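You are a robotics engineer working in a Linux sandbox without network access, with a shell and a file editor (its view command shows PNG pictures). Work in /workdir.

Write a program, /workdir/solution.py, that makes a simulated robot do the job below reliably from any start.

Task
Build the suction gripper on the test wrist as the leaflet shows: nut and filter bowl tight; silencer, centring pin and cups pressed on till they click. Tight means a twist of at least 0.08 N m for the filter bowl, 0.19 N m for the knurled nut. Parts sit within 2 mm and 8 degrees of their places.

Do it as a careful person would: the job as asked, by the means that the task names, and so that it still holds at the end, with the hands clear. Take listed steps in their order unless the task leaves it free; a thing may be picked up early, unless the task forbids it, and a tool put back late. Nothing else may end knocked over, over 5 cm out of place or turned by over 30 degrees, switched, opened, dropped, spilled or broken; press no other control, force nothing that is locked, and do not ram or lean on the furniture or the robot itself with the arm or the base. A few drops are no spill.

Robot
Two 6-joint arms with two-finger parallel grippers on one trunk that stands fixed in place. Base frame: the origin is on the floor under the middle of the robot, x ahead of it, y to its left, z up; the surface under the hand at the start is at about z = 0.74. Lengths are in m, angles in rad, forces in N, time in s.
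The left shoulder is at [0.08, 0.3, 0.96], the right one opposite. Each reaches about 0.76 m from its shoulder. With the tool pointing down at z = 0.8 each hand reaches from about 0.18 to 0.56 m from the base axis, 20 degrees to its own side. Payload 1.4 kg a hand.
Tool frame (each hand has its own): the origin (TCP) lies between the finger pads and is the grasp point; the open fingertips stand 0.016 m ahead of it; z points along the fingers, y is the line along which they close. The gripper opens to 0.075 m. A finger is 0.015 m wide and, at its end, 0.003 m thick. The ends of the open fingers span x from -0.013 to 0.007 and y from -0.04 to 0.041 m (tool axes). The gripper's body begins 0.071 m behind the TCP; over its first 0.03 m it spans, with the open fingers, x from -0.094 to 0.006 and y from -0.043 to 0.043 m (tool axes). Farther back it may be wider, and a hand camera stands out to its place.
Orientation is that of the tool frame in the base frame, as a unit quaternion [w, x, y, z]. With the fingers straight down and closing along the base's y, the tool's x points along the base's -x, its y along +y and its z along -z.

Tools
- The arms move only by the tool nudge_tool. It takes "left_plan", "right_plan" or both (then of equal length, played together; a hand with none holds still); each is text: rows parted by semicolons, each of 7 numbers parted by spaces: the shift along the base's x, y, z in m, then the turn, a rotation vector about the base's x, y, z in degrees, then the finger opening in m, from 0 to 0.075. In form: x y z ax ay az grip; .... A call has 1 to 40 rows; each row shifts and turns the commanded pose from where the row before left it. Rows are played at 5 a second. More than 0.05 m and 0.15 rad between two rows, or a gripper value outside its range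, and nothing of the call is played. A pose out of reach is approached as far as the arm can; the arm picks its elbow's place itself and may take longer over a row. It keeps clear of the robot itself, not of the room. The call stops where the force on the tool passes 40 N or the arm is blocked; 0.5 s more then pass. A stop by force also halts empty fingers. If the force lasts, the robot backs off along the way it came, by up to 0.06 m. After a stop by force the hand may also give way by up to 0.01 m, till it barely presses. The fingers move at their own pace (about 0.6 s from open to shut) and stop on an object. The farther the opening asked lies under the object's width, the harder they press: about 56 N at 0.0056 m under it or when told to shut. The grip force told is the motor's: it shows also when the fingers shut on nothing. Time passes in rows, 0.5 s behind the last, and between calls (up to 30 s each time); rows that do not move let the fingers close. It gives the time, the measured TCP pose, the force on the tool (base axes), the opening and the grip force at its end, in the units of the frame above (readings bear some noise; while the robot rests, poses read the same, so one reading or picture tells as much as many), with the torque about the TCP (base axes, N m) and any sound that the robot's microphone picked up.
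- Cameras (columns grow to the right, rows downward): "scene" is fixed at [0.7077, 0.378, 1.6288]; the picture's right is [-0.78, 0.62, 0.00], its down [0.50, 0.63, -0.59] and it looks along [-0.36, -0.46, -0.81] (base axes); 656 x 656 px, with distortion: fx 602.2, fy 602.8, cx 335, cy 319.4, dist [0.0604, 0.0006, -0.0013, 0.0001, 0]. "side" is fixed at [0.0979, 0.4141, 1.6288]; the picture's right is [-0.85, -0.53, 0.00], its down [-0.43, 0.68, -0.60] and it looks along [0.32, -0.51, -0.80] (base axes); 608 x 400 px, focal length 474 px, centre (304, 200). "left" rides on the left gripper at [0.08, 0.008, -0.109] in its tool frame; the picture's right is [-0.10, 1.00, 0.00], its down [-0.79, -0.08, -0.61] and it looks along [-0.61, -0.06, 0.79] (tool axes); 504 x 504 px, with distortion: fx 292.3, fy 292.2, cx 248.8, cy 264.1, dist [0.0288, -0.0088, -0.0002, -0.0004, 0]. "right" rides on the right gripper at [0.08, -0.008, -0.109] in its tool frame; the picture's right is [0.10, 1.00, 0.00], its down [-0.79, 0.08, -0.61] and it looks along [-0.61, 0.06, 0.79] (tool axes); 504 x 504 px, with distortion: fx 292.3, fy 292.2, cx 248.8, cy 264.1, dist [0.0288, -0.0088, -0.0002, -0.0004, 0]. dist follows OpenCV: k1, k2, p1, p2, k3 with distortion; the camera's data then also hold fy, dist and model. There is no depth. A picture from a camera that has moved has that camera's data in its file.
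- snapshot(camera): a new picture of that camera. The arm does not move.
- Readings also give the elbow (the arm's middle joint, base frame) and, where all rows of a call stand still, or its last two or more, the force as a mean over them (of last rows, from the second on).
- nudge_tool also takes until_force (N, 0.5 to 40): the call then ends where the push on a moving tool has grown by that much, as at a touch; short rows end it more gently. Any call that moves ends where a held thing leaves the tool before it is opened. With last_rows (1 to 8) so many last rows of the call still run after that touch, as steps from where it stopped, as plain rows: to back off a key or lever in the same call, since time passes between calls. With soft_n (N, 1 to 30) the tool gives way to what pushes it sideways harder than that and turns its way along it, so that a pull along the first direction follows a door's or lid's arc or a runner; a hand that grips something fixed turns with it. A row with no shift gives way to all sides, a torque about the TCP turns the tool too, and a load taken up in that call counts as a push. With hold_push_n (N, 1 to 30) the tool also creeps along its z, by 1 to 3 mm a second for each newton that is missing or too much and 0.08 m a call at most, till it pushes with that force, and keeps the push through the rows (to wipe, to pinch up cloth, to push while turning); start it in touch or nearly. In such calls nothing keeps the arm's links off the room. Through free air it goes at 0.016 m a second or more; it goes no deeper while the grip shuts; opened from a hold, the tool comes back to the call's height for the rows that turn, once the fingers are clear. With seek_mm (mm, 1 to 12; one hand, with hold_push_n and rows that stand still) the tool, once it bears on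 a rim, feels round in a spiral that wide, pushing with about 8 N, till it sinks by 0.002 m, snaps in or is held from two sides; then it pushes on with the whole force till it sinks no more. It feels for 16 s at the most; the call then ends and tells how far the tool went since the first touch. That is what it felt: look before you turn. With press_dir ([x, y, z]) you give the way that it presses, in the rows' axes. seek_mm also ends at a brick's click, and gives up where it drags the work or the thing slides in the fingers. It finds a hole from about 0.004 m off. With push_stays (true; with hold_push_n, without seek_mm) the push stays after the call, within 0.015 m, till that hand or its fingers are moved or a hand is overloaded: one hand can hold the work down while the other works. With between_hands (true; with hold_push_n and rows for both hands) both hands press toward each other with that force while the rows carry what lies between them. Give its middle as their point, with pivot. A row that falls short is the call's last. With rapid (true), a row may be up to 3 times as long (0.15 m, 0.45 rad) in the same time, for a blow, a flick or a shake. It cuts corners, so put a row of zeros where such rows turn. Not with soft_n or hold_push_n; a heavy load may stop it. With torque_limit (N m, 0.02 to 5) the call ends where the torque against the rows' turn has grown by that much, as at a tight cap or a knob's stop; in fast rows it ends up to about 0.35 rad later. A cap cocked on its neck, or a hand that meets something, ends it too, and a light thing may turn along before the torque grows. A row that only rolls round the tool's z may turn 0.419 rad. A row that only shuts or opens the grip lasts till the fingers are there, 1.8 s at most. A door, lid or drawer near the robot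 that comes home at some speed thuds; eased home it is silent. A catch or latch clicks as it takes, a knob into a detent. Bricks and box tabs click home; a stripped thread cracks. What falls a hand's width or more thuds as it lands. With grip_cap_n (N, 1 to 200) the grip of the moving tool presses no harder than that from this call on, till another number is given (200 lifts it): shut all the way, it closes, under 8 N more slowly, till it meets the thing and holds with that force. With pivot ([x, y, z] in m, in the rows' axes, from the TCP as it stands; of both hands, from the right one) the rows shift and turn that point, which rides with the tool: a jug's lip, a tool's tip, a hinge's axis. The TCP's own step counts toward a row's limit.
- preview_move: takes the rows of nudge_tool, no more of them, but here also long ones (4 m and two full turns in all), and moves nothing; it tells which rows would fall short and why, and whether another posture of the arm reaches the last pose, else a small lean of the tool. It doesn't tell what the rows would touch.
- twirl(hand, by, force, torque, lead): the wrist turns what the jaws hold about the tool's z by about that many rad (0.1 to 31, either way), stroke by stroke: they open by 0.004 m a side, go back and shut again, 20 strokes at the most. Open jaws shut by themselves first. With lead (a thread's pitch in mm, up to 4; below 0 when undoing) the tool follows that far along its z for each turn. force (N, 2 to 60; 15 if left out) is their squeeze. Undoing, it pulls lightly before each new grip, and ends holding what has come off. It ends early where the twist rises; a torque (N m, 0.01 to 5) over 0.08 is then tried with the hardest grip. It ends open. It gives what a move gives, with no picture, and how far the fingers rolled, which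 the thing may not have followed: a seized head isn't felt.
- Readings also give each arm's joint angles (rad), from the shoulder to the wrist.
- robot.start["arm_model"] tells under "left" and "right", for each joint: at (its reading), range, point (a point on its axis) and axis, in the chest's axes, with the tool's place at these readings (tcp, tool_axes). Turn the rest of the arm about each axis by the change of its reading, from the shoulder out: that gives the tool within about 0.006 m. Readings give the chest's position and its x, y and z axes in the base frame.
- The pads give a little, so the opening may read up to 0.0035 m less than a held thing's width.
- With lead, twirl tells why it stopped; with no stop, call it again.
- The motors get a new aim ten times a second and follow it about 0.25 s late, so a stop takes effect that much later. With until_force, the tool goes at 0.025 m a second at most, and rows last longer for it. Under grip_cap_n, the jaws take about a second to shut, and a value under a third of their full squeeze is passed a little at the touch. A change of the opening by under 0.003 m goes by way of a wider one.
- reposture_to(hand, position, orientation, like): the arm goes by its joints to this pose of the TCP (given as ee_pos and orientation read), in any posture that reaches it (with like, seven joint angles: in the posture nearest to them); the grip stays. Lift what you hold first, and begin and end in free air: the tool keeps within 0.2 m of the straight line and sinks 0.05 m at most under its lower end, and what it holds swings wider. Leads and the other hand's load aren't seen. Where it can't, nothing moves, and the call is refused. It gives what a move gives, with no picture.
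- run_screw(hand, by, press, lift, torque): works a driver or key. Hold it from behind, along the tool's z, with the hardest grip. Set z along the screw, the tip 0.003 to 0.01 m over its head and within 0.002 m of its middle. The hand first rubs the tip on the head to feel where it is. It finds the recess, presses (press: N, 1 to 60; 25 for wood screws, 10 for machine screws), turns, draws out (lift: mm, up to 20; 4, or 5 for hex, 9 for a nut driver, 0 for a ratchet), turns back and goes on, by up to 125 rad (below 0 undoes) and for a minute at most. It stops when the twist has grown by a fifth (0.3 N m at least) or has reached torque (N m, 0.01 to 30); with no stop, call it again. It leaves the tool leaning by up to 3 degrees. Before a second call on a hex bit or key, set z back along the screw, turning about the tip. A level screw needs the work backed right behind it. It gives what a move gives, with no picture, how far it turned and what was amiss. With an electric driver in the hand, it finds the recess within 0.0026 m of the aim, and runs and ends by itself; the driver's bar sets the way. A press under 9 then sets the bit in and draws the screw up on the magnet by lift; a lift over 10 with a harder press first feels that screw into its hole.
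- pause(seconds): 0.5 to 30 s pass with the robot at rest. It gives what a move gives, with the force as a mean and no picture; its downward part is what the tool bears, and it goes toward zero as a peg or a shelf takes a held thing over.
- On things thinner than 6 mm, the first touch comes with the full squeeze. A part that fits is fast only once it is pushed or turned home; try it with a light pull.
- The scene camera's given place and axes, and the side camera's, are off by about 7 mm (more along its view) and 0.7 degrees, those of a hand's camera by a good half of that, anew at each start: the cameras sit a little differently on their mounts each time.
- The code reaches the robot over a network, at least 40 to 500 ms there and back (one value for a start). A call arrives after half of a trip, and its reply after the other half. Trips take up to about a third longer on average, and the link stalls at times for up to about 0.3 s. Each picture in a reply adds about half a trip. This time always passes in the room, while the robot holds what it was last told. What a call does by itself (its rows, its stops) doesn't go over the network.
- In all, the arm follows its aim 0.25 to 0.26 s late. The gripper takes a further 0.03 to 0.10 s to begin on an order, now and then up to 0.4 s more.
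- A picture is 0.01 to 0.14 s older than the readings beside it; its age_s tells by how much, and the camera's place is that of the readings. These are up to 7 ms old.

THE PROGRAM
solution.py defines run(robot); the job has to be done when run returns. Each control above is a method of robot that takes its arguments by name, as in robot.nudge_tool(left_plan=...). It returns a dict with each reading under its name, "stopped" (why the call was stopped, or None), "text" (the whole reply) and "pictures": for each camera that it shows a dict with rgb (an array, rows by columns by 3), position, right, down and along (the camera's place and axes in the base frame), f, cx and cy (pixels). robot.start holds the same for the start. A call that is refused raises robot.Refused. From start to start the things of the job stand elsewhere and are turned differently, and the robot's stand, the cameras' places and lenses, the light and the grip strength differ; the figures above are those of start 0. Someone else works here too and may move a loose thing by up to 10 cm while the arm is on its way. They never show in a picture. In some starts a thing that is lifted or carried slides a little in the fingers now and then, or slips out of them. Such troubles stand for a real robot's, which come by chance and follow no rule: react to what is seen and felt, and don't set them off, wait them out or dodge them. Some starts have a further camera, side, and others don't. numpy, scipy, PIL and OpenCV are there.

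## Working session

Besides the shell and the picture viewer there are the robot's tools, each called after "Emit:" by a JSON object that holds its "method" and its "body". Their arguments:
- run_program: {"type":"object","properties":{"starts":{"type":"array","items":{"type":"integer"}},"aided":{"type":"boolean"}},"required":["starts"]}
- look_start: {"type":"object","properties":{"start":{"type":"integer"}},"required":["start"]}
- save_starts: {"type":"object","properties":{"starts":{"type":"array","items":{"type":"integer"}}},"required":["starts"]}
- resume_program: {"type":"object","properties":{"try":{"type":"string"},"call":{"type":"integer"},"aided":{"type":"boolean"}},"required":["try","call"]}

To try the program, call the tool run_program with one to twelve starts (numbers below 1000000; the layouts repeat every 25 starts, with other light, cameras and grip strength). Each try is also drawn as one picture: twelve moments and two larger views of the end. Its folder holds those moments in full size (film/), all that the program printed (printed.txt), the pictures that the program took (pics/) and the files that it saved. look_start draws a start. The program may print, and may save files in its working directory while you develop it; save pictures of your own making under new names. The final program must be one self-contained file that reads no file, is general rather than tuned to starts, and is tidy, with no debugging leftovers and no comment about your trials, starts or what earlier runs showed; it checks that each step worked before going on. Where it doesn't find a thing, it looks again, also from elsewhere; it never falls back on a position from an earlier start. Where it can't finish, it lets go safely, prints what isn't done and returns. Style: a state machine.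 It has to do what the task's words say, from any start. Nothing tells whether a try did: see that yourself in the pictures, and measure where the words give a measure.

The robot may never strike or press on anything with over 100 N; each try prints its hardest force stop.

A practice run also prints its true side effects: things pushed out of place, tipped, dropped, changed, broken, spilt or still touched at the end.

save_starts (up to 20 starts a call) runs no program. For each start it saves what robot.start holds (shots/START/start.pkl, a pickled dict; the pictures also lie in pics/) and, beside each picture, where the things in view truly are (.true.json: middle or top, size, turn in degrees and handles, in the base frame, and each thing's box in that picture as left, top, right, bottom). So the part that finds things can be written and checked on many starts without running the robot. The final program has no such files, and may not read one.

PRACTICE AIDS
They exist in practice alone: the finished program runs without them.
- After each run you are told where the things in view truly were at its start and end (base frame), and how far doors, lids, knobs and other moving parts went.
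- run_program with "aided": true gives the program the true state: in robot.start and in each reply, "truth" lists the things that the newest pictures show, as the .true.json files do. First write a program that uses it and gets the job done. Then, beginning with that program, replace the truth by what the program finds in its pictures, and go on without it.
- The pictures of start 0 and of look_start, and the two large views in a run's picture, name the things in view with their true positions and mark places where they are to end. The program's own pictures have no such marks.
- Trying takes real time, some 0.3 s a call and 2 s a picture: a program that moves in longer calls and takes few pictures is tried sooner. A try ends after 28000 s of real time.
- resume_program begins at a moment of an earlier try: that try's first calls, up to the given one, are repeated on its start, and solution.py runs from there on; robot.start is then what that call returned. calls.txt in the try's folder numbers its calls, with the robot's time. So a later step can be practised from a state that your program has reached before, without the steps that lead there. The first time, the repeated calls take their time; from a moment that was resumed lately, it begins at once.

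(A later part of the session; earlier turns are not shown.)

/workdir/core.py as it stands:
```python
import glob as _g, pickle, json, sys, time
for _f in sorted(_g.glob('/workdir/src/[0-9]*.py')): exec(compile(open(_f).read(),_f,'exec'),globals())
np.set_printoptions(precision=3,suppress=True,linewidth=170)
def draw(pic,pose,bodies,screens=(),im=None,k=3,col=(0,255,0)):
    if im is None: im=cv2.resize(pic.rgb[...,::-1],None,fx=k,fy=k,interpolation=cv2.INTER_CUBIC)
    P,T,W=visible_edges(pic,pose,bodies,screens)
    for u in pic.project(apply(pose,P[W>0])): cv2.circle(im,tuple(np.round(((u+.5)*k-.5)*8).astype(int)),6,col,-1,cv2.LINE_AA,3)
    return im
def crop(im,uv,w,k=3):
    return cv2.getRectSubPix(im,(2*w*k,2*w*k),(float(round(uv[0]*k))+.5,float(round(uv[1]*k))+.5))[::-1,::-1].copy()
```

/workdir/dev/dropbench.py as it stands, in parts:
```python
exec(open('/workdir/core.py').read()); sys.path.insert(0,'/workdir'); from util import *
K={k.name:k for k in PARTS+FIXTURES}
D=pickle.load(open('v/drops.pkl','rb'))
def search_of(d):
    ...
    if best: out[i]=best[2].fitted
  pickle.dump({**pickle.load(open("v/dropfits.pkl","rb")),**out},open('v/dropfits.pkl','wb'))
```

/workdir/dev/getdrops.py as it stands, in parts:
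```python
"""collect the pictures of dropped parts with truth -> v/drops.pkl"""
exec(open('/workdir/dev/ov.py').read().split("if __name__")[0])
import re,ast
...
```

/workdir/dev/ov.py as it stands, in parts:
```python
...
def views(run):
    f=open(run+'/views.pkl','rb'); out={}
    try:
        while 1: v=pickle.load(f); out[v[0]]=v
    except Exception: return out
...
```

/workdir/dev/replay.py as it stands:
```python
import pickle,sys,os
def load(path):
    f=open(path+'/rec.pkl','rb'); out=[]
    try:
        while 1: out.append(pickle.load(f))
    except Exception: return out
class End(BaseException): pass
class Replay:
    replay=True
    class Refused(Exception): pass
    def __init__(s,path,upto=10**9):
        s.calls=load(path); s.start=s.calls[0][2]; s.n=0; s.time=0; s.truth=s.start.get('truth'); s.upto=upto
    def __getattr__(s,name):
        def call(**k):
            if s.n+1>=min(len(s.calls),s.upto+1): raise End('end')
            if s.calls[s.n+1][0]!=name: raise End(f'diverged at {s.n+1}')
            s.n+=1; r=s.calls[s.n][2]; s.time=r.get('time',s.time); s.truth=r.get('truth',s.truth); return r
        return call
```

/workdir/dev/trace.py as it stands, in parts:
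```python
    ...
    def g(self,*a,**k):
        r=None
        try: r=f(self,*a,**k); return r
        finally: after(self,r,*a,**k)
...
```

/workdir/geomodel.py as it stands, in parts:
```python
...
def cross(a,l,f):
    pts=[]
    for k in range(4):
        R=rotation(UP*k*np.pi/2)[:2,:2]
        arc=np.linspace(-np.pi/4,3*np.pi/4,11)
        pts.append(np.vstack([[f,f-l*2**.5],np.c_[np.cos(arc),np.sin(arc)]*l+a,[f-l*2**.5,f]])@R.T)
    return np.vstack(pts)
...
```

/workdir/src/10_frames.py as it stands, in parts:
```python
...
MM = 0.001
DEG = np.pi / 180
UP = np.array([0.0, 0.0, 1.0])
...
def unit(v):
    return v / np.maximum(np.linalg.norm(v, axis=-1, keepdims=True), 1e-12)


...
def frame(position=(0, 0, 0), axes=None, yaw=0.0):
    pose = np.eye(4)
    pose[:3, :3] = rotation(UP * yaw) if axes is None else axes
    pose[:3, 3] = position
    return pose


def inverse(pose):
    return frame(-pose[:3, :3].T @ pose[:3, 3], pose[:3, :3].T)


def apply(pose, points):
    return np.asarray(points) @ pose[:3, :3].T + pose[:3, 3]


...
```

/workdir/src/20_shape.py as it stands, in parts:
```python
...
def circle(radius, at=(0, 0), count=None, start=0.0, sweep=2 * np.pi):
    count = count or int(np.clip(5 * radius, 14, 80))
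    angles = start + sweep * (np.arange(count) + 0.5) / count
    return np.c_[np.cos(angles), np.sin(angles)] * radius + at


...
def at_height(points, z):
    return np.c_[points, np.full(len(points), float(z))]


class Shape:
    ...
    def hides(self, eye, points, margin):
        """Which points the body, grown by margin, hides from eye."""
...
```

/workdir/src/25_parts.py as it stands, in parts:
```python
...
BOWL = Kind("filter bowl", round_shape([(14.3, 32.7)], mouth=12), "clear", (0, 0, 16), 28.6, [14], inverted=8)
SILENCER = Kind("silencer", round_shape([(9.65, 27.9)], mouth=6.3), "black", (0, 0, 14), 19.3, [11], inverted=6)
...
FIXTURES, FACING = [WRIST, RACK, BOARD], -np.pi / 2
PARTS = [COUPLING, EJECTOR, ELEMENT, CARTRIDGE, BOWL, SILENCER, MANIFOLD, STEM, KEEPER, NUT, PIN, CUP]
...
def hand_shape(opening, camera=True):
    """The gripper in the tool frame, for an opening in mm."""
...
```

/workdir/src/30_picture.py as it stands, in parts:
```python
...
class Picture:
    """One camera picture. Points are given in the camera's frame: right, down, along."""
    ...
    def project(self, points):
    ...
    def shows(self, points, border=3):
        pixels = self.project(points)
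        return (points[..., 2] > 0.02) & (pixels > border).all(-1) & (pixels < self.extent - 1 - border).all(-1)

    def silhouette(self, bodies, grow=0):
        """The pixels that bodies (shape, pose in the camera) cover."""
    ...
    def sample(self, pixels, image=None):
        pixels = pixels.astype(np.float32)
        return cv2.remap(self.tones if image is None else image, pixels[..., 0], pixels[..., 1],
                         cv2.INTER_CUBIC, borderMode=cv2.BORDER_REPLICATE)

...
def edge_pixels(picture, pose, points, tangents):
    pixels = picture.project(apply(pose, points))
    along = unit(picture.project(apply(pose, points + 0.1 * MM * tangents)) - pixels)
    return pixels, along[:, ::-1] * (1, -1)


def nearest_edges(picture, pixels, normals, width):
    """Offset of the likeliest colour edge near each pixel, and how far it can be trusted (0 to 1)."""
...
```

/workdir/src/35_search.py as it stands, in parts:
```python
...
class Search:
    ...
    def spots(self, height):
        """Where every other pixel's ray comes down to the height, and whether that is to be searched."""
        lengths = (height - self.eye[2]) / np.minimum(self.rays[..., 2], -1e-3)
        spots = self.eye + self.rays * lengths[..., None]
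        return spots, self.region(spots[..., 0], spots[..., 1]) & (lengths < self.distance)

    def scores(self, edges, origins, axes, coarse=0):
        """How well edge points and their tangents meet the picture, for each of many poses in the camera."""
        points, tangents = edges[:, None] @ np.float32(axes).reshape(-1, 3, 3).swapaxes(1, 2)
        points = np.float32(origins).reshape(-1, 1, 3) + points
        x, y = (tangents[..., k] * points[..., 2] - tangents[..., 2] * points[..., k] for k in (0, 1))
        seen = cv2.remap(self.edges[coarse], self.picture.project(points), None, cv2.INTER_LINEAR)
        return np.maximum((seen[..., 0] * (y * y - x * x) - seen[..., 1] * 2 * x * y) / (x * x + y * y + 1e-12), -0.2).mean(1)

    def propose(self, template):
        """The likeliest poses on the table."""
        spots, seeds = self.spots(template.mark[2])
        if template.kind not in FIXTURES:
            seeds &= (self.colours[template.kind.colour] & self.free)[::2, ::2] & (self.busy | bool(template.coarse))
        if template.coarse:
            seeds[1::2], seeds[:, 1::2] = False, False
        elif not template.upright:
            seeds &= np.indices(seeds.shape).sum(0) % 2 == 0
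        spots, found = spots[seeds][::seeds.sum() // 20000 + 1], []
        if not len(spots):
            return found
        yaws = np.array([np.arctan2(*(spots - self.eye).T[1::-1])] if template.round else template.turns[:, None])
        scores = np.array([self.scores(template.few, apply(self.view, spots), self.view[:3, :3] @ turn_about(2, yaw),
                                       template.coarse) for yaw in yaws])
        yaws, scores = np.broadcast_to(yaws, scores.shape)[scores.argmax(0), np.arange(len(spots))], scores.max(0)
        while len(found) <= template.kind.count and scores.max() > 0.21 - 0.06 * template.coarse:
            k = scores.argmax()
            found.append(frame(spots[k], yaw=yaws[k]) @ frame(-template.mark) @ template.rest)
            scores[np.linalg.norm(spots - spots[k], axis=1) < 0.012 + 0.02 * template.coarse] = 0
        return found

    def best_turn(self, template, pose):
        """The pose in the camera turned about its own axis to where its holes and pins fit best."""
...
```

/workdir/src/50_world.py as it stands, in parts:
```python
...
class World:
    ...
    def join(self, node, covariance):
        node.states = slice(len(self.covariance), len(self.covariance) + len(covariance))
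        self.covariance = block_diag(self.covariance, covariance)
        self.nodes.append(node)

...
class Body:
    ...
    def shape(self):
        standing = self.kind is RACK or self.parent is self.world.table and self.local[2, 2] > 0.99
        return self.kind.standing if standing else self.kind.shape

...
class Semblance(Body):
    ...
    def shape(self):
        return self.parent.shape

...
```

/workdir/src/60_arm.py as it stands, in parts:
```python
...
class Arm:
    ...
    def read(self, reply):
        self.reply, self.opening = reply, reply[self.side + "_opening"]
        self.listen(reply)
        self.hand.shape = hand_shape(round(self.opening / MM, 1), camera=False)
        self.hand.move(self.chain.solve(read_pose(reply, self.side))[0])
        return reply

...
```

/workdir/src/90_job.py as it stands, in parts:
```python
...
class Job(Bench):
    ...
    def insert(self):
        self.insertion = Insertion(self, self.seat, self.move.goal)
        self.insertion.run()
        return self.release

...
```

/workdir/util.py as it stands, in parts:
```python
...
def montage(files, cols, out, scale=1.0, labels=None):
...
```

View /workdir/v/a.png

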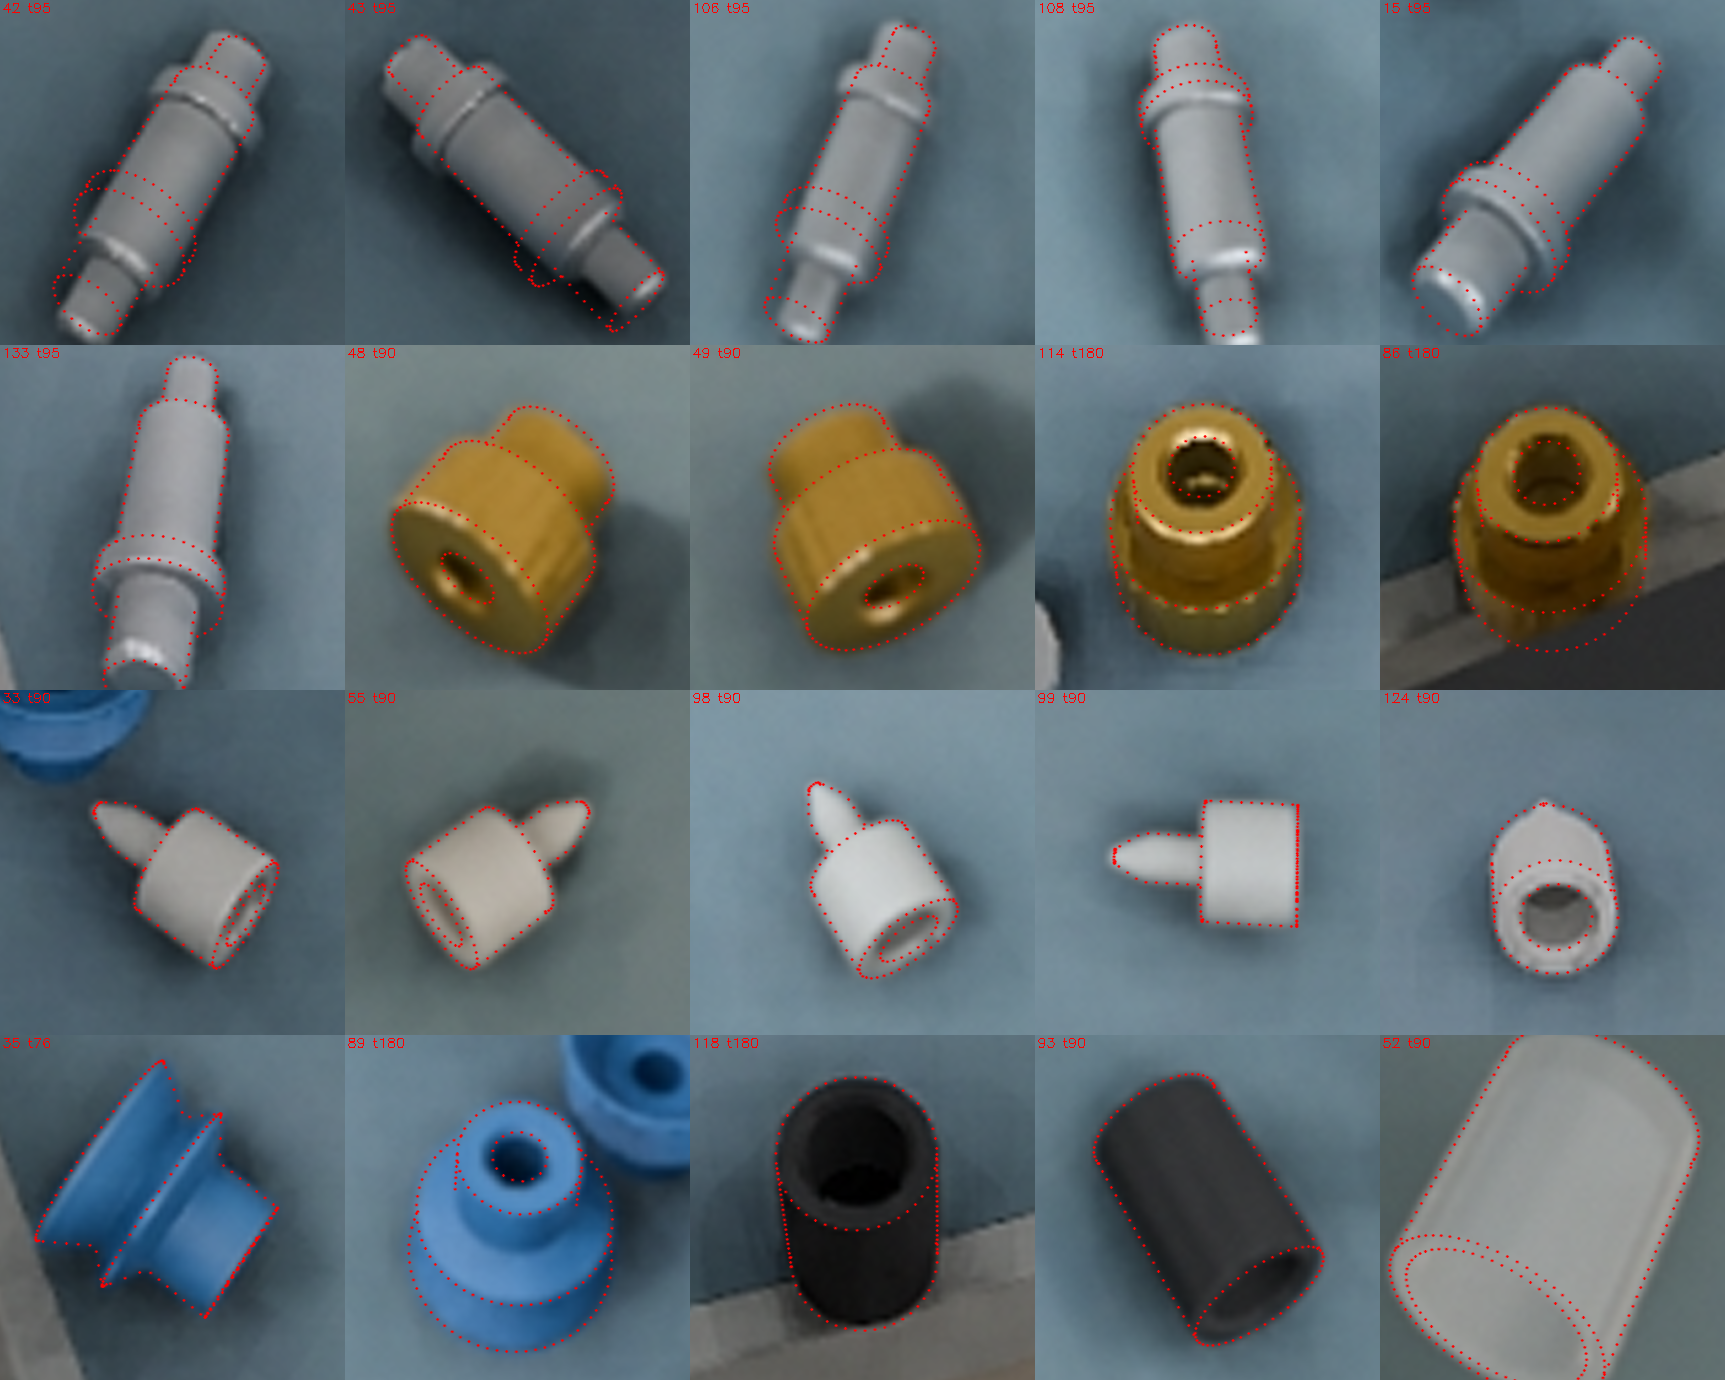

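```bash
cd /workdir && cat > /tmp/e3.py <<'EOF'
import sys; sys.path.insert(0,'/workdir/dev'); from ed import sub
p='src/35_search.py'
sub(p,'''        while len(found) <= template.kind.count and scores.max() > 0.21 - 0.06 * template.coarse:
            k = scores.argmax()
            found.append(frame(spots[k], yaw=yaws[k]) @ frame(-template.mark) @ template.rest)
            scores[np.linalg.norm(spots - spots[k], axis=1) < 0.012 + 0.02 * template.coarse] = 0
        return found
''','''        while len(found) <= template.kind.count and scores.max() > 0.21 - 0.06 * template.coarse:
            k = scores.argmax()
            found.append(frame(spots[k], yaw=yaws[k]))
            scores[np.linalg.norm(spots - spots[k], axis=1) < 0.012 + 0.02 * template.coarse] = 0
        return [pose @ frame(yaw=turn) @ frame(-template.mark) @ template.rest
                for pose in found for turn in ((0.0,) if template.upright else (0.0, np.pi))]
''')
EOF
python /tmp/e3.py; export OMP_NUM_THREADS=1 OPENBLAS_NUM_THREADS=1; python dev/dropbench.py stem,cartridge,silencer,bowl > /tmp/db.txt; sort -k2,2 -s /tmp/db.txt > /tmp/db2.txt; paste -d'\t' <(head -30 /tmp/db2.txt) <(tail -n +31 /tmp/db2.txt) | expand -t 62
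cat > dev/mouth.py <<'EOF'
exec(open('/workdir/core.py').read()); sys.path.insert(0,'/workdir'); from util import *
K={k.name:k for k in PARTS+FIXTURES}
D=pickle.load(open('v/drops.pkl','rb')); F=pickle.load(open('v/dropfits.pkl','rb'))
OPEN={51,52,53,72,73,120,121,122,91,92,93,117,118,119}
for kind,radii in ((SILENCER,(5.6,6,6.4,6.8,7.2)),(BOWL,(10.5,11,11.5,12,12.5))):
  for i,pose in F.items():
    if D[i]['name']!=kind.name: continue
    pic=Picture(D[i]['pic']); facing=unit(inverse(pose)[:3,3]-kind.shape.middle)[2]; end=pose@kind.flip if facing>0 else pose; row=[]
    for r in radii:
        pts=at_height(circle(r,count=40),0); px,nm=edge_pixels(pic,end,pts*MM,np.cross(UP,unit(pts)))
        off,tr=nearest_edges(pic,px,nm,.7); row.append(np.mean(tr/(1+(off/1.0)**2)))
    r=radii[2]; R=kind.width/2/MM
    t=lambda q:pic.sample(pic.project(apply(end,at_height(circle(q,count=40),0)*MM))[None])[0].mean(1)
    print(i,kind.name[-4:],'open  ' if i in OPEN else 'closed','%.2f'%abs(facing),np.round(row,2),'dark %.3f %.3f'%(np.mean(t((r+R)/2)-t(r*.72)),np.median(t((r+R)/2)-t(r*.72))))
EOF
python dev/mouth.py
```

```text
2 bowl 90 | 0.29/ 1 0.58/ 0 0.25/ 1 | 0.30 ment 90            126 idge 90 |    -    0.54/ 0 | 0.29  nut 90 
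3 bowl 90 |    -    0.56/ 1    -    |                         127 idge 90 |    -    0.60/ 1 | 0.25  nut 90 
4 bowl 90 |    -    0.53/ 1    -    |                         128 idge 90 | 0.33/ 2 0.46/ 5 | 0.41 ncer 90 
28 bowl 90 |    -       -       -    | 0.33  pin 90 <<<<      1 ncer 0 | 0.83/ 1 0.42/ 3 0.58/ 0 | 0.25 stem 0 
29 bowl 90 |    -    0.60/ 1    -    | 0.43 ment 90           25 ncer 90 | 0.27/ 3 0.65/ 0 0.26/ 3 | 0.27 stem 95 
30 bowl 90 |    -    0.56/ 1    -    | 0.41 ment 90           26 ncer 90 | 0.30/ 4 0.57/ 0 0.26/ 3 | 0.23 stem 95 
51 bowl 90 | 0.37/ 3 0.68/ 1 0.33/ 2 | 0.28  pin 90           27 ncer 90 | 0.18/ 7 0.57/ 0 0.18/14 | 0.27 stem 95 
52 bowl 90 | 0.21/ 4 0.59/ 1 0.18/ 4 | 0.24  pin 90           50 ncer 0 | 0.74/ 1 0.43/ 1 0.52/ 0 | 0.22 stem 0 
53 bowl 90 |    -    0.58/ 2    -    |                        91 ncer 90 | 0.42/ 4 0.60/ 0 0.40/ 4 | 0.24 stem 0 
71 bowl 90 |    -       -       -    |  <<<<                  92 ncer 90 | 0.30/ 4 0.68/ 0 0.23/ 4 | 0.26 stem 95 
72 bowl 90 | 0.31/ 5 0.58/ 3 0.26/ 4 | 0.25  pin 90           93 ncer 90 | 0.28/ 6 0.70/ 0 0.25/ 6 | 0.23 stem 95 
73 bowl 90 |    -    0.65/ 3    -    |                        117 ncer 180 | 0.86/ 0 0.46/ 1 0.76/ 0 | 0.32 bowl 0 <<<<
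94 bowl 90 |    -    0.63/ 1    -    | 0.21 ment 90           118 ncer 180 | 0.73/ 0 0.25/ 9 0.66/ 0 | 0.35  pin 90 <<<<
95 bowl 90 | 0.20/ 5 0.52/ 1    -    | 0.31  pin 90           119 ncer 180 | 0.69/ 0 0.36/12 0.64/ 0 | 0.29 stem 0 <<<<
96 bowl 90 | 0.18/10 0.67/ 0 0.15/10 | 0.64 ment 90           14 stem 95 | 0.25/12 0.54/ 0 | 0.46 ment 90 
120 bowl 90 | 0.21/ 4 0.61/ 1    -    | 0.26  pin 90          15 stem 95 | 0.19/16 0.48/ 0 | 0.31  pin 0 
121 bowl 90 | 0.33/ 3 0.66/ 1 0.26/ 3 | 0.30 ment 90          16 stem 95 | 0.22/12 0.52/ 1 | 0.31 ment 90 
122 bowl 90 |    -    0.34/ 3    -    |  <<<<                 41 stem 95 | 0.28/18 0.57/ 1 | 0.38 ncer 90 
8 idge 90 |    -    0.69/ 1 | 0.45 ncer 90                    42 stem 95 | 0.23/ 8 0.58/ 1 | 0.37 ncer 90 
9 idge 90 |    -    0.56/ 1 | 0.26  nut 90                    43 stem 95 |    -    0.55/ 1 | 0.30  pin 0 
10 idge 90 |    -    0.55/ 0 | 0.24  nut 90                   59 stem 95 |    -    0.31/ 8 |  <<<<
37 idge 90 |    -    0.65/ 0 | 0.46  nut 90                   60 stem 95 |    -    0.22/ 9 |  <<<<
38 idge 90 | 0.22/23 0.63/ 1 | 0.35 ncer 90                   61 stem 95 |    -    0.38/ 3 |  <<<<
39 idge 90 |    -    0.50/ 0 | 0.22 stem 95                   106 stem 95 | 0.27/ 8 0.49/ 1 | 0.36 ncer 90 
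75 idge 90 | 0.32/ 2 0.59/ 3 | 0.42  nut 90                   107 stem 95 |    -    0.48/ 1 | 0.46 ment 90 
76 idge 90 |    -    0.50/ 3 | 0.33 ment 90                   108 stem 95 | 0.29/ 8 0.40/ 1 | 0.40 ment 90 <<<<
77 idge 90 | 0.21/ 6 0.57/ 3 | 0.37 ment 90                   132 stem 95 | 0.28/ 5 0.59/ 1 | 0.39 ment 0 
100 idge 90 | 0.24/ 7 0.64/ 1 | 0.31  pin 90                  133 stem 95 | 0.27/20 0.50/ 1 | 0.35 ment 90 
101 idge 90 |    -    0.57/ 1 | 0.24  nut 90                  134 stem 95 |    -    0.52/ 1 | 0.43 ment 90 
102 idge 90 | 0.30/ 5 0.48/ 4 | 0.38 ncer 90                  
1 ncer closed 0.82 [0.06 0.05 0.05 0.04 0.08] dark -0.016 -0.016
25 ncer closed 0.45 [0.22 0.22 0.19 0.21 0.26] dark 0.025 0.027
26 ncer closed 0.52 [0.14 0.15 0.14 0.15 0.18] dark 0.000 -0.006
27 ncer closed 0.30 [0.22 0.25 0.27 0.31 0.36] dark 0.043 0.039
50 ncer closed 0.84 [0.07 0.06 0.06 0.05 0.09] dark -0.002 -0.000
91 ncer open   0.52 [0.3  0.26 0.25 0.28 0.36] dark 0.119 0.121
92 ncer open   0.42 [0.34 0.28 0.24 0.27 0.33] dark 0.090 0.088
93 ncer open   0.38 [0.31 0.28 0.28 0.36 0.43] dark 0.125 0.104
117 ncer open   0.80 [0.67 0.78 0.79 0.73 0.59] dark 0.670 0.665
118 ncer open   0.90 [0.53 0.72 0.72 0.68 0.54] dark 0.620 0.639
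119 ncer open   0.90 [0.54 0.72 0.75 0.66 0.44] dark 0.584 0.600
2 bowl closed 0.58 [0.02 0.04 0.06 0.09 0.15] dark -0.001 0.009
3 bowl closed 0.55 [0.02 0.04 0.06 0.09 0.14] dark -0.001 0.006
4 bowl closed 0.52 [0.04 0.05 0.07 0.1  0.15] dark 0.006 0.011
29 bowl closed 0.19 [0.5  0.53 0.57 0.6  0.64] dark -0.045 -0.037
30 bowl closed 0.33 [0.24 0.31 0.37 0.42 0.47] dark -0.051 -0.063
51 bowl open   0.57 [0.18 0.16 0.17 0.21 0.28] dark 0.004 0.006
52 bowl open   0.46 [0.1  0.12 0.15 0.19 0.25] dark -0.007 -0.004
53 bowl open   0.38 [0.16 0.19 0.21 0.26 0.32] dark 0.003 0.013
72 bowl open   0.49 [0.25 0.21 0.19 0.2  0.25] dark 0.006 -0.006
73 bowl open   0.32 [0.24 0.28 0.33 0.37 0.42] dark -0.017 -0.018
94 bowl closed 0.38 [0.16 0.2  0.23 0.27 0.32] dark -0.017 -0.017
95 bowl closed 0.43 [0.08 0.09 0.11 0.15 0.21] dark -0.005 -0.005
96 bowl closed 0.01 [0.45 0.47 0.51 0.54 0.55] dark -0.090 -0.085
120 bowl open   0.47 [0.28 0.27 0.26 0.28 0.34] dark 0.000 -0.002
121 bowl open   0.49 [0.23 0.19 0.18 0.2  0.25] dark 0.011 0.003
122 bowl open   0.08 [0.74 0.7  0.68 0.64 0.6 ] dark -0.055 -0.061
```

```bash
cd /workdir && export OMP_NUM_THREADS=1 OPENBLAS_NUM_THREADS=1; cat dev/getviews.py | head -20; cat > dev/mouth.py <<'EOF'
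exec(open('/workdir/dev/ov.py').read().split("if __name__")[0])
import glob
D=pickle.load(open('v/drops.pkl','rb')); F=pickle.load(open('v/dropfits.pkl','rb'))
OPEN={51,52,53,72,73,120,121,122,91,92,93,117,118,119}
def tone(pic,pose,r,z):
    pts=np.vstack([at_height(circle(q,count=12),z) for q in r])*MM
    return np.median(pic.sample(pic.project(apply(pose,pts))[None])[0].mean(1))
def feats(pic,pose,kind):
    H=kind.shape.height/MM
    if kind is BOWL: return [tone(pic,pose,r,H-z)-tone(pic,pose,r,z) for r,z in (((2,4),0),((2,4),2),((2,4,6),2),((2,4),4))]
    return [tone(pic,pose,(8,),H)-tone(pic,pose,(2,4),H)]
for i,pose in F.items():
    if D[i]['name']!=BOWL.name: continue
    pic=Picture(D[i]['pic']); facing=unit(inverse(pose)[:3,3]-BOWL.shape.middle)[2]
    if (facing>0)==(i in OPEN): pose=pose@BOWL.flip
    print(i,'%.2f'%abs(facing),np.round(feats(pic,pose,BOWL),2))
for run in sorted(glob.glob('runs/02[45]_start*')):
    C=load(run); V=views(run); R={BOWL:[],SILENCER:[]}
    for n,(_,side,op,cam,hand,things) in V.items():
        if n>70: break
        for nm,p,me in things:
            if K[nm] in R:
                pose=inverse(cam)@p; pic=Picture(C[n][2]['pictures'][side])
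                if pic.shows(apply(pose,K[nm].shape.corners)).all() and np.linalg.norm(pose[:3,3])<.33 and hand_shape(round(op/MM,1),False).hides(apply(inverse(hand),cam[:3,3]),apply(inverse(hand)@p,K[nm].shape.corners),0).sum()==0:
                    R[K[nm]].append((unit(inverse(pose)[:3,3]-K[nm].shape.middle)[2],feats(pic,pose,K[nm])[K[nm] is BOWL]))
    print(run[-2:],'bowl',' '.join('%.2f:%.2f'%x for x in sorted(R[BOWL])[:7]),' sil',' '.join('%.2f'%x[1] for x in sorted(R[SILENCER])[:7]))
EOF
python dev/mouth.py
```

```text
exec(open('/workdir/dev/ov.py').read().split("if __name__")[0])
import glob
out=[]
for run in sys.argv[2:]:
    C=load(run); V=views(run); last={}
    for n,(_,side,op,cam,hand,things) in V.items():
        me=[(nm,p) for nm,p,m in things if m]
        if not me or K[me[0][0]].period: continue
        nm,p=me[0]; k=K[nm]; held=abs(op-k.width)<.003; tag='held' if held else 'table' if p[2,3]<.75 else 'seat'
        if last.setdefault((nm,tag),0)>=4 : continue
        last[nm,tag]+=1; v=inverse(cam)
        out.append((nm,tag,run[-2:],n,C[n][2]['pictures'][side],v@p,[(x,v@q) for x,q,m in things if not m],op,v@hand))
pickle.dump(out,open(sys.argv[1],'wb')); print(len(out))
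2 0.58 [0.06 0.07 0.07 0.07]
3 0.55 [0.03 0.05 0.04 0.05]
4 0.52 [0.07 0.07 0.07 0.08]
29 0.19 [-0.17 -0.13 -0.12 -0.1 ]
30 0.33 [-0.01 -0.02 -0.03 -0.01]
51 0.57 [0.05 0.06 0.06 0.06]
52 0.46 [0.04 0.04 0.04 0.04]
53 0.38 [0.06 0.06 0.06 0.05]
72 0.49 [0.04 0.04 0.04 0.05]
73 0.32 [0.02 0.04 0.04 0.02]
94 0.38 [-0.08 -0.06 -0.06 -0.04]
95 0.43 [-0.06 -0.05 -0.05 -0.04]
96 0.01 [0.02 0.04 0.04 0.06]
120 0.47 [0.05 0.05 0.05 0.05]
121 0.49 [0.06 0.06 0.06 0.06]
122 0.08 [0.03 0.04 0.04 0.05]
33 bowl 0.47:0.02 0.58:0.04 0.76:0.04 0.82:0.04  sil 0.03 -0.02 -0.01 -0.00 -0.01 -0.01 -0.01
34 bowl   sil 0.07
38 bowl 0.81:0.06 0.88:0.05  sil -0.00 0.00 0.00 -0.00
41 bowl 0.77:0.05 0.88:0.06  sil -0.01 0.00
42 bowl 0.74:0.01 0.78:0.03  sil -0.02 -0.01 0.00
45 bowl 0.66:0.02 0.77:0.05  sil -0.00 -0.01 -0.01 -0.01 0.00
46 bowl 0.67:0.08 0.72:0.03 0.73:0.04  sil 0.05
47 bowl 0.61:0.02 0.71:0.09 0.72:0.05 0.80:0.02 0.88:0.04 0.92:0.02  sil 0.01 -0.01 0.00 -0.02 -0.00 -0.01 -0.00
53 bowl 0.78:0.04  sil 0.00 0.00
58 bowl 0.75:0.04 0.76:0.05  sil -0.00 0.00 -0.01 -0.01 -0.01
60 bowl 0.72:0.03 0.82:0.05 0.91:0.05  sil -0.01 0.01 -0.01 0.01
61 bowl 0.72:0.06 0.77:0.03  sil -0.02 0.01 -0.01 0.03 0.00 -0.01 -0.02
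62 bowl 0.70:0.01 0.83:0.03 0.86:0.07  sil -0.02
63 bowl 0.72:0.08 0.85:0.08 0.89:0.07  sil -0.02 0.00 -0.00
```

```bash
cd /workdir && export OMP_NUM_THREADS=1 OPENBLAS_NUM_THREADS=1; cat > dev/mouth.py <<'EOF'
exec(open('/workdir/dev/ov.py').read().split("if __name__")[0])
import glob
D=pickle.load(open('v/drops.pkl','rb')); F=pickle.load(open('v/dropfits.pkl','rb'))
OPEN={51,52,53,72,73,120,121,122,91,92,93,117,118,119}
def dark(pic,end,r,sweep=100*DEG,a=1.3,b=.72):
    eye=inverse(end)[:3,3]; toward=np.arctan2(*(-eye[1::-1]*np.sign(eye[2])))
    arc=at_height(circle(r*MM,count=15,start=toward-sweep/2,sweep=sweep),0)
    t=pic.sample(pic.project(apply(end,np.array([arc*a,arc*b])))).mean(2)
    return np.median(t[0]-t[1])
def feats(pic,pose,kind):
    r=12.3 if kind is BOWL else 6.3
    return dark(pic,pose,r),dark(pic,pose@kind.flip,r)
for kind in (BOWL,SILENCER):
  for i,pose in F.items():
    if D[i]['name']!=kind.name: continue
    pic=Picture(D[i]['pic']); facing=unit(inverse(pose)[:3,3]-kind.shape.middle)[2]
    if (facing>0)==(i in OPEN): pose=pose@kind.flip
    print(i,kind.name[-4:],'%.2f'%(abs(facing)*(-1 if i in OPEN else 1)),np.round(feats(pic,pose,kind),2),end=' | ')
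  print()
for run in sorted(glob.glob('runs/02[45]_start*')):
    C=load(run); V=views(run); R={BOWL:[],SILENCER:[]}
    for n,(_,side,op,cam,hand,things) in V.items():
        if n>70: break
        for nm,p,me in things:
            if K[nm] in R:
                pose=inverse(cam)@p; pic=Picture(C[n][2]['pictures'][side])
                if pic.shows(apply(pose,K[nm].shape.corners)).all() and np.linalg.norm(pose[:3,3])<.33 and hand_shape(round(op/MM,1),False).hides(apply(inverse(hand),cam[:3,3]),apply(inverse(hand)@p,K[nm].shape.corners),0).sum()==0:
                    R[K[nm]].append((unit(inverse(pose)[:3,3]-K[nm].shape.middle)[2],*[100*x for x in feats(pic,pose,K[nm])]))
    print(run[-2:],'bowl',' '.join('%.2f:%d/%d'%x for x in sorted(R[BOWL])[:6]),' sil',' '.join('%d/%d'%x[1:] for x in sorted(R[SILENCER])[:6]))
EOF
python dev/mouth.py
```

```text
2 bowl 0.58 [ 0.04 -0.01] | 3 bowl 0.55 [ 0.03 -0.02] | 4 bowl 0.52 [ 0.04 -0.03] | 29 bowl 0.19 [-0.04  0.05] | 30 bowl 0.33 [-0.02  0.01] | 51 bowl -0.57 [ 0.05 -0.  ] | 52 bowl -0.46 [ 0.05 -0.01] | 53 bowl -0.38 [ 0.06 -0.  ] | 72 bowl -0.49 [ 0.05 -0.02] | 73 bowl -0.32 [ 0.02 -0.01] | 94 bowl 0.38 [0.02 0.04] | 95 bowl 0.43 [-0.03  0.04] | 96 bowl 0.01 [-0.01 -0.01] | 120 bowl -0.47 [ 0.04 -0.01] | 121 bowl -0.49 [ 0.05 -0.01] | 122 bowl -0.08 [-0.05 -0.01] | 
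1 ncer 0.82 [-0.01  0.  ] | 25 ncer 0.45 [0.   0.05] | 26 ncer 0.52 [-0.    0.05] | 27 ncer 0.30 [-0.01  0.04] | 50 ncer 0.84 [0.02 0.02] | 91 ncer -0.52 [ 0.03 -0.  ] | 92 ncer -0.42 [ 0.02 -0.02] | 93 ncer -0.38 [ 0.04 -0.  ] | 117 ncer -0.80 [0.74 0.01] | 118 ncer -0.90 [ 0.87 -0.36] | 119 ncer -0.90 [ 0.78 -0.13] | 
33 bowl 0.47:3/0 0.58:3/-1 0.76:2/-4 0.82:3/-6  sil 0/5 3/0 1/1 1/-1 1/-1 0/-2
34 bowl   sil 3/-1
38 bowl 0.81:4/-5 0.88:3/-2  sil 1/-2 23/0 0/0 0/-1
41 bowl 0.77:4/-3 0.88:3/-3  sil 2/1 1/1
42 bowl 0.74:2/0 0.78:3/-4  sil 0/1 1/1 0/2
45 bowl 0.66:3/0 0.77:3/-6  sil 0/0 1/1 0/1 1/1 -1/2
46 bowl 0.67:4/-3 0.72:4/-2 0.73:3/-2  sil 3/-2
47 bowl 0.61:3/0 0.71:4/-4 0.72:3/-1 0.80:2/-3 0.88:2/-3 0.92:2/-5  sil 2/-2 2/-3 1/0 1/1 3/-1 0/1
53 bowl 0.78:4/-3  sil 0/1 4/0
58 bowl 0.75:2/-3 0.76:3/-6  sil 4/-6 1/2 0/1 0/1 2/2
60 bowl 0.72:5/1 0.82:5/-3 0.91:5/0  sil 0/2 2/1 3/1 2/2
61 bowl 0.72:3/-2 0.77:2/-5  sil 0/2 4/-6 -1/2 2/-2 1/0 2/0
62 bowl 0.70:3/0 0.83:3/-4 0.86:4/-3  sil 3/1
63 bowl 0.72:4/-2 0.85:4/-6 0.89:3/-4  sil 1/0 3/2 0/0
```

```bash
cd /workdir && export OMP_NUM_THREADS=1 OPENBLAS_NUM_THREADS=1; cat > /tmp/s.py <<'EOF'
exec(open('/workdir/core.py').read()); sys.path.insert(0,'/workdir'); from util import *
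D=pickle.load(open('v/drops.pkl','rb')); F=pickle.load(open('v/dropfits.pkl','rb')); w=42;k=4; ims=[]
for i in (29,30,94,95,96,3,53,121):
    pic=Picture(D[i]['pic']); pose=F[i]; facing=unit(inverse(pose)[:3,3]-BOWL.shape.middle)[2]
    uv=pic.project(apply(pose,BOWL.shape.middle)); g=pic.tones.mean(2); m=pic.silhouette([(BOWL.shape,pose)]); c=np.median(g[m])
    im=cv2.cvtColor(cv2.resize(np.clip(128+(g-c)*700,0,255).astype(np.uint8),None,fx=k,fy=k,interpolation=cv2.INTER_CUBIC),cv2.COLOR_GRAY2BGR)
    end=pose@BOWL.flip if facing>0 else pose
    for u in pic.project(apply(end,at_height(circle(.0143,count=24),0))): cv2.circle(im,tuple(np.round(u*k+1.5).astype(int)),1,(0,0,255),-1)
    im=cv2.getRectSubPix(im,(int(2*w*k),)*2,(float(round(uv[0]*k)),float(round(uv[1]*k))))[::-1,::-1].copy(); cv2.putText(im,'%d'%i,(2,12),0,.45,(0,0,255)); ims.append(im)
montage(ims,4,'v/a.png')
EOF
python /tmp/s.py
```

```text
(no output)
```

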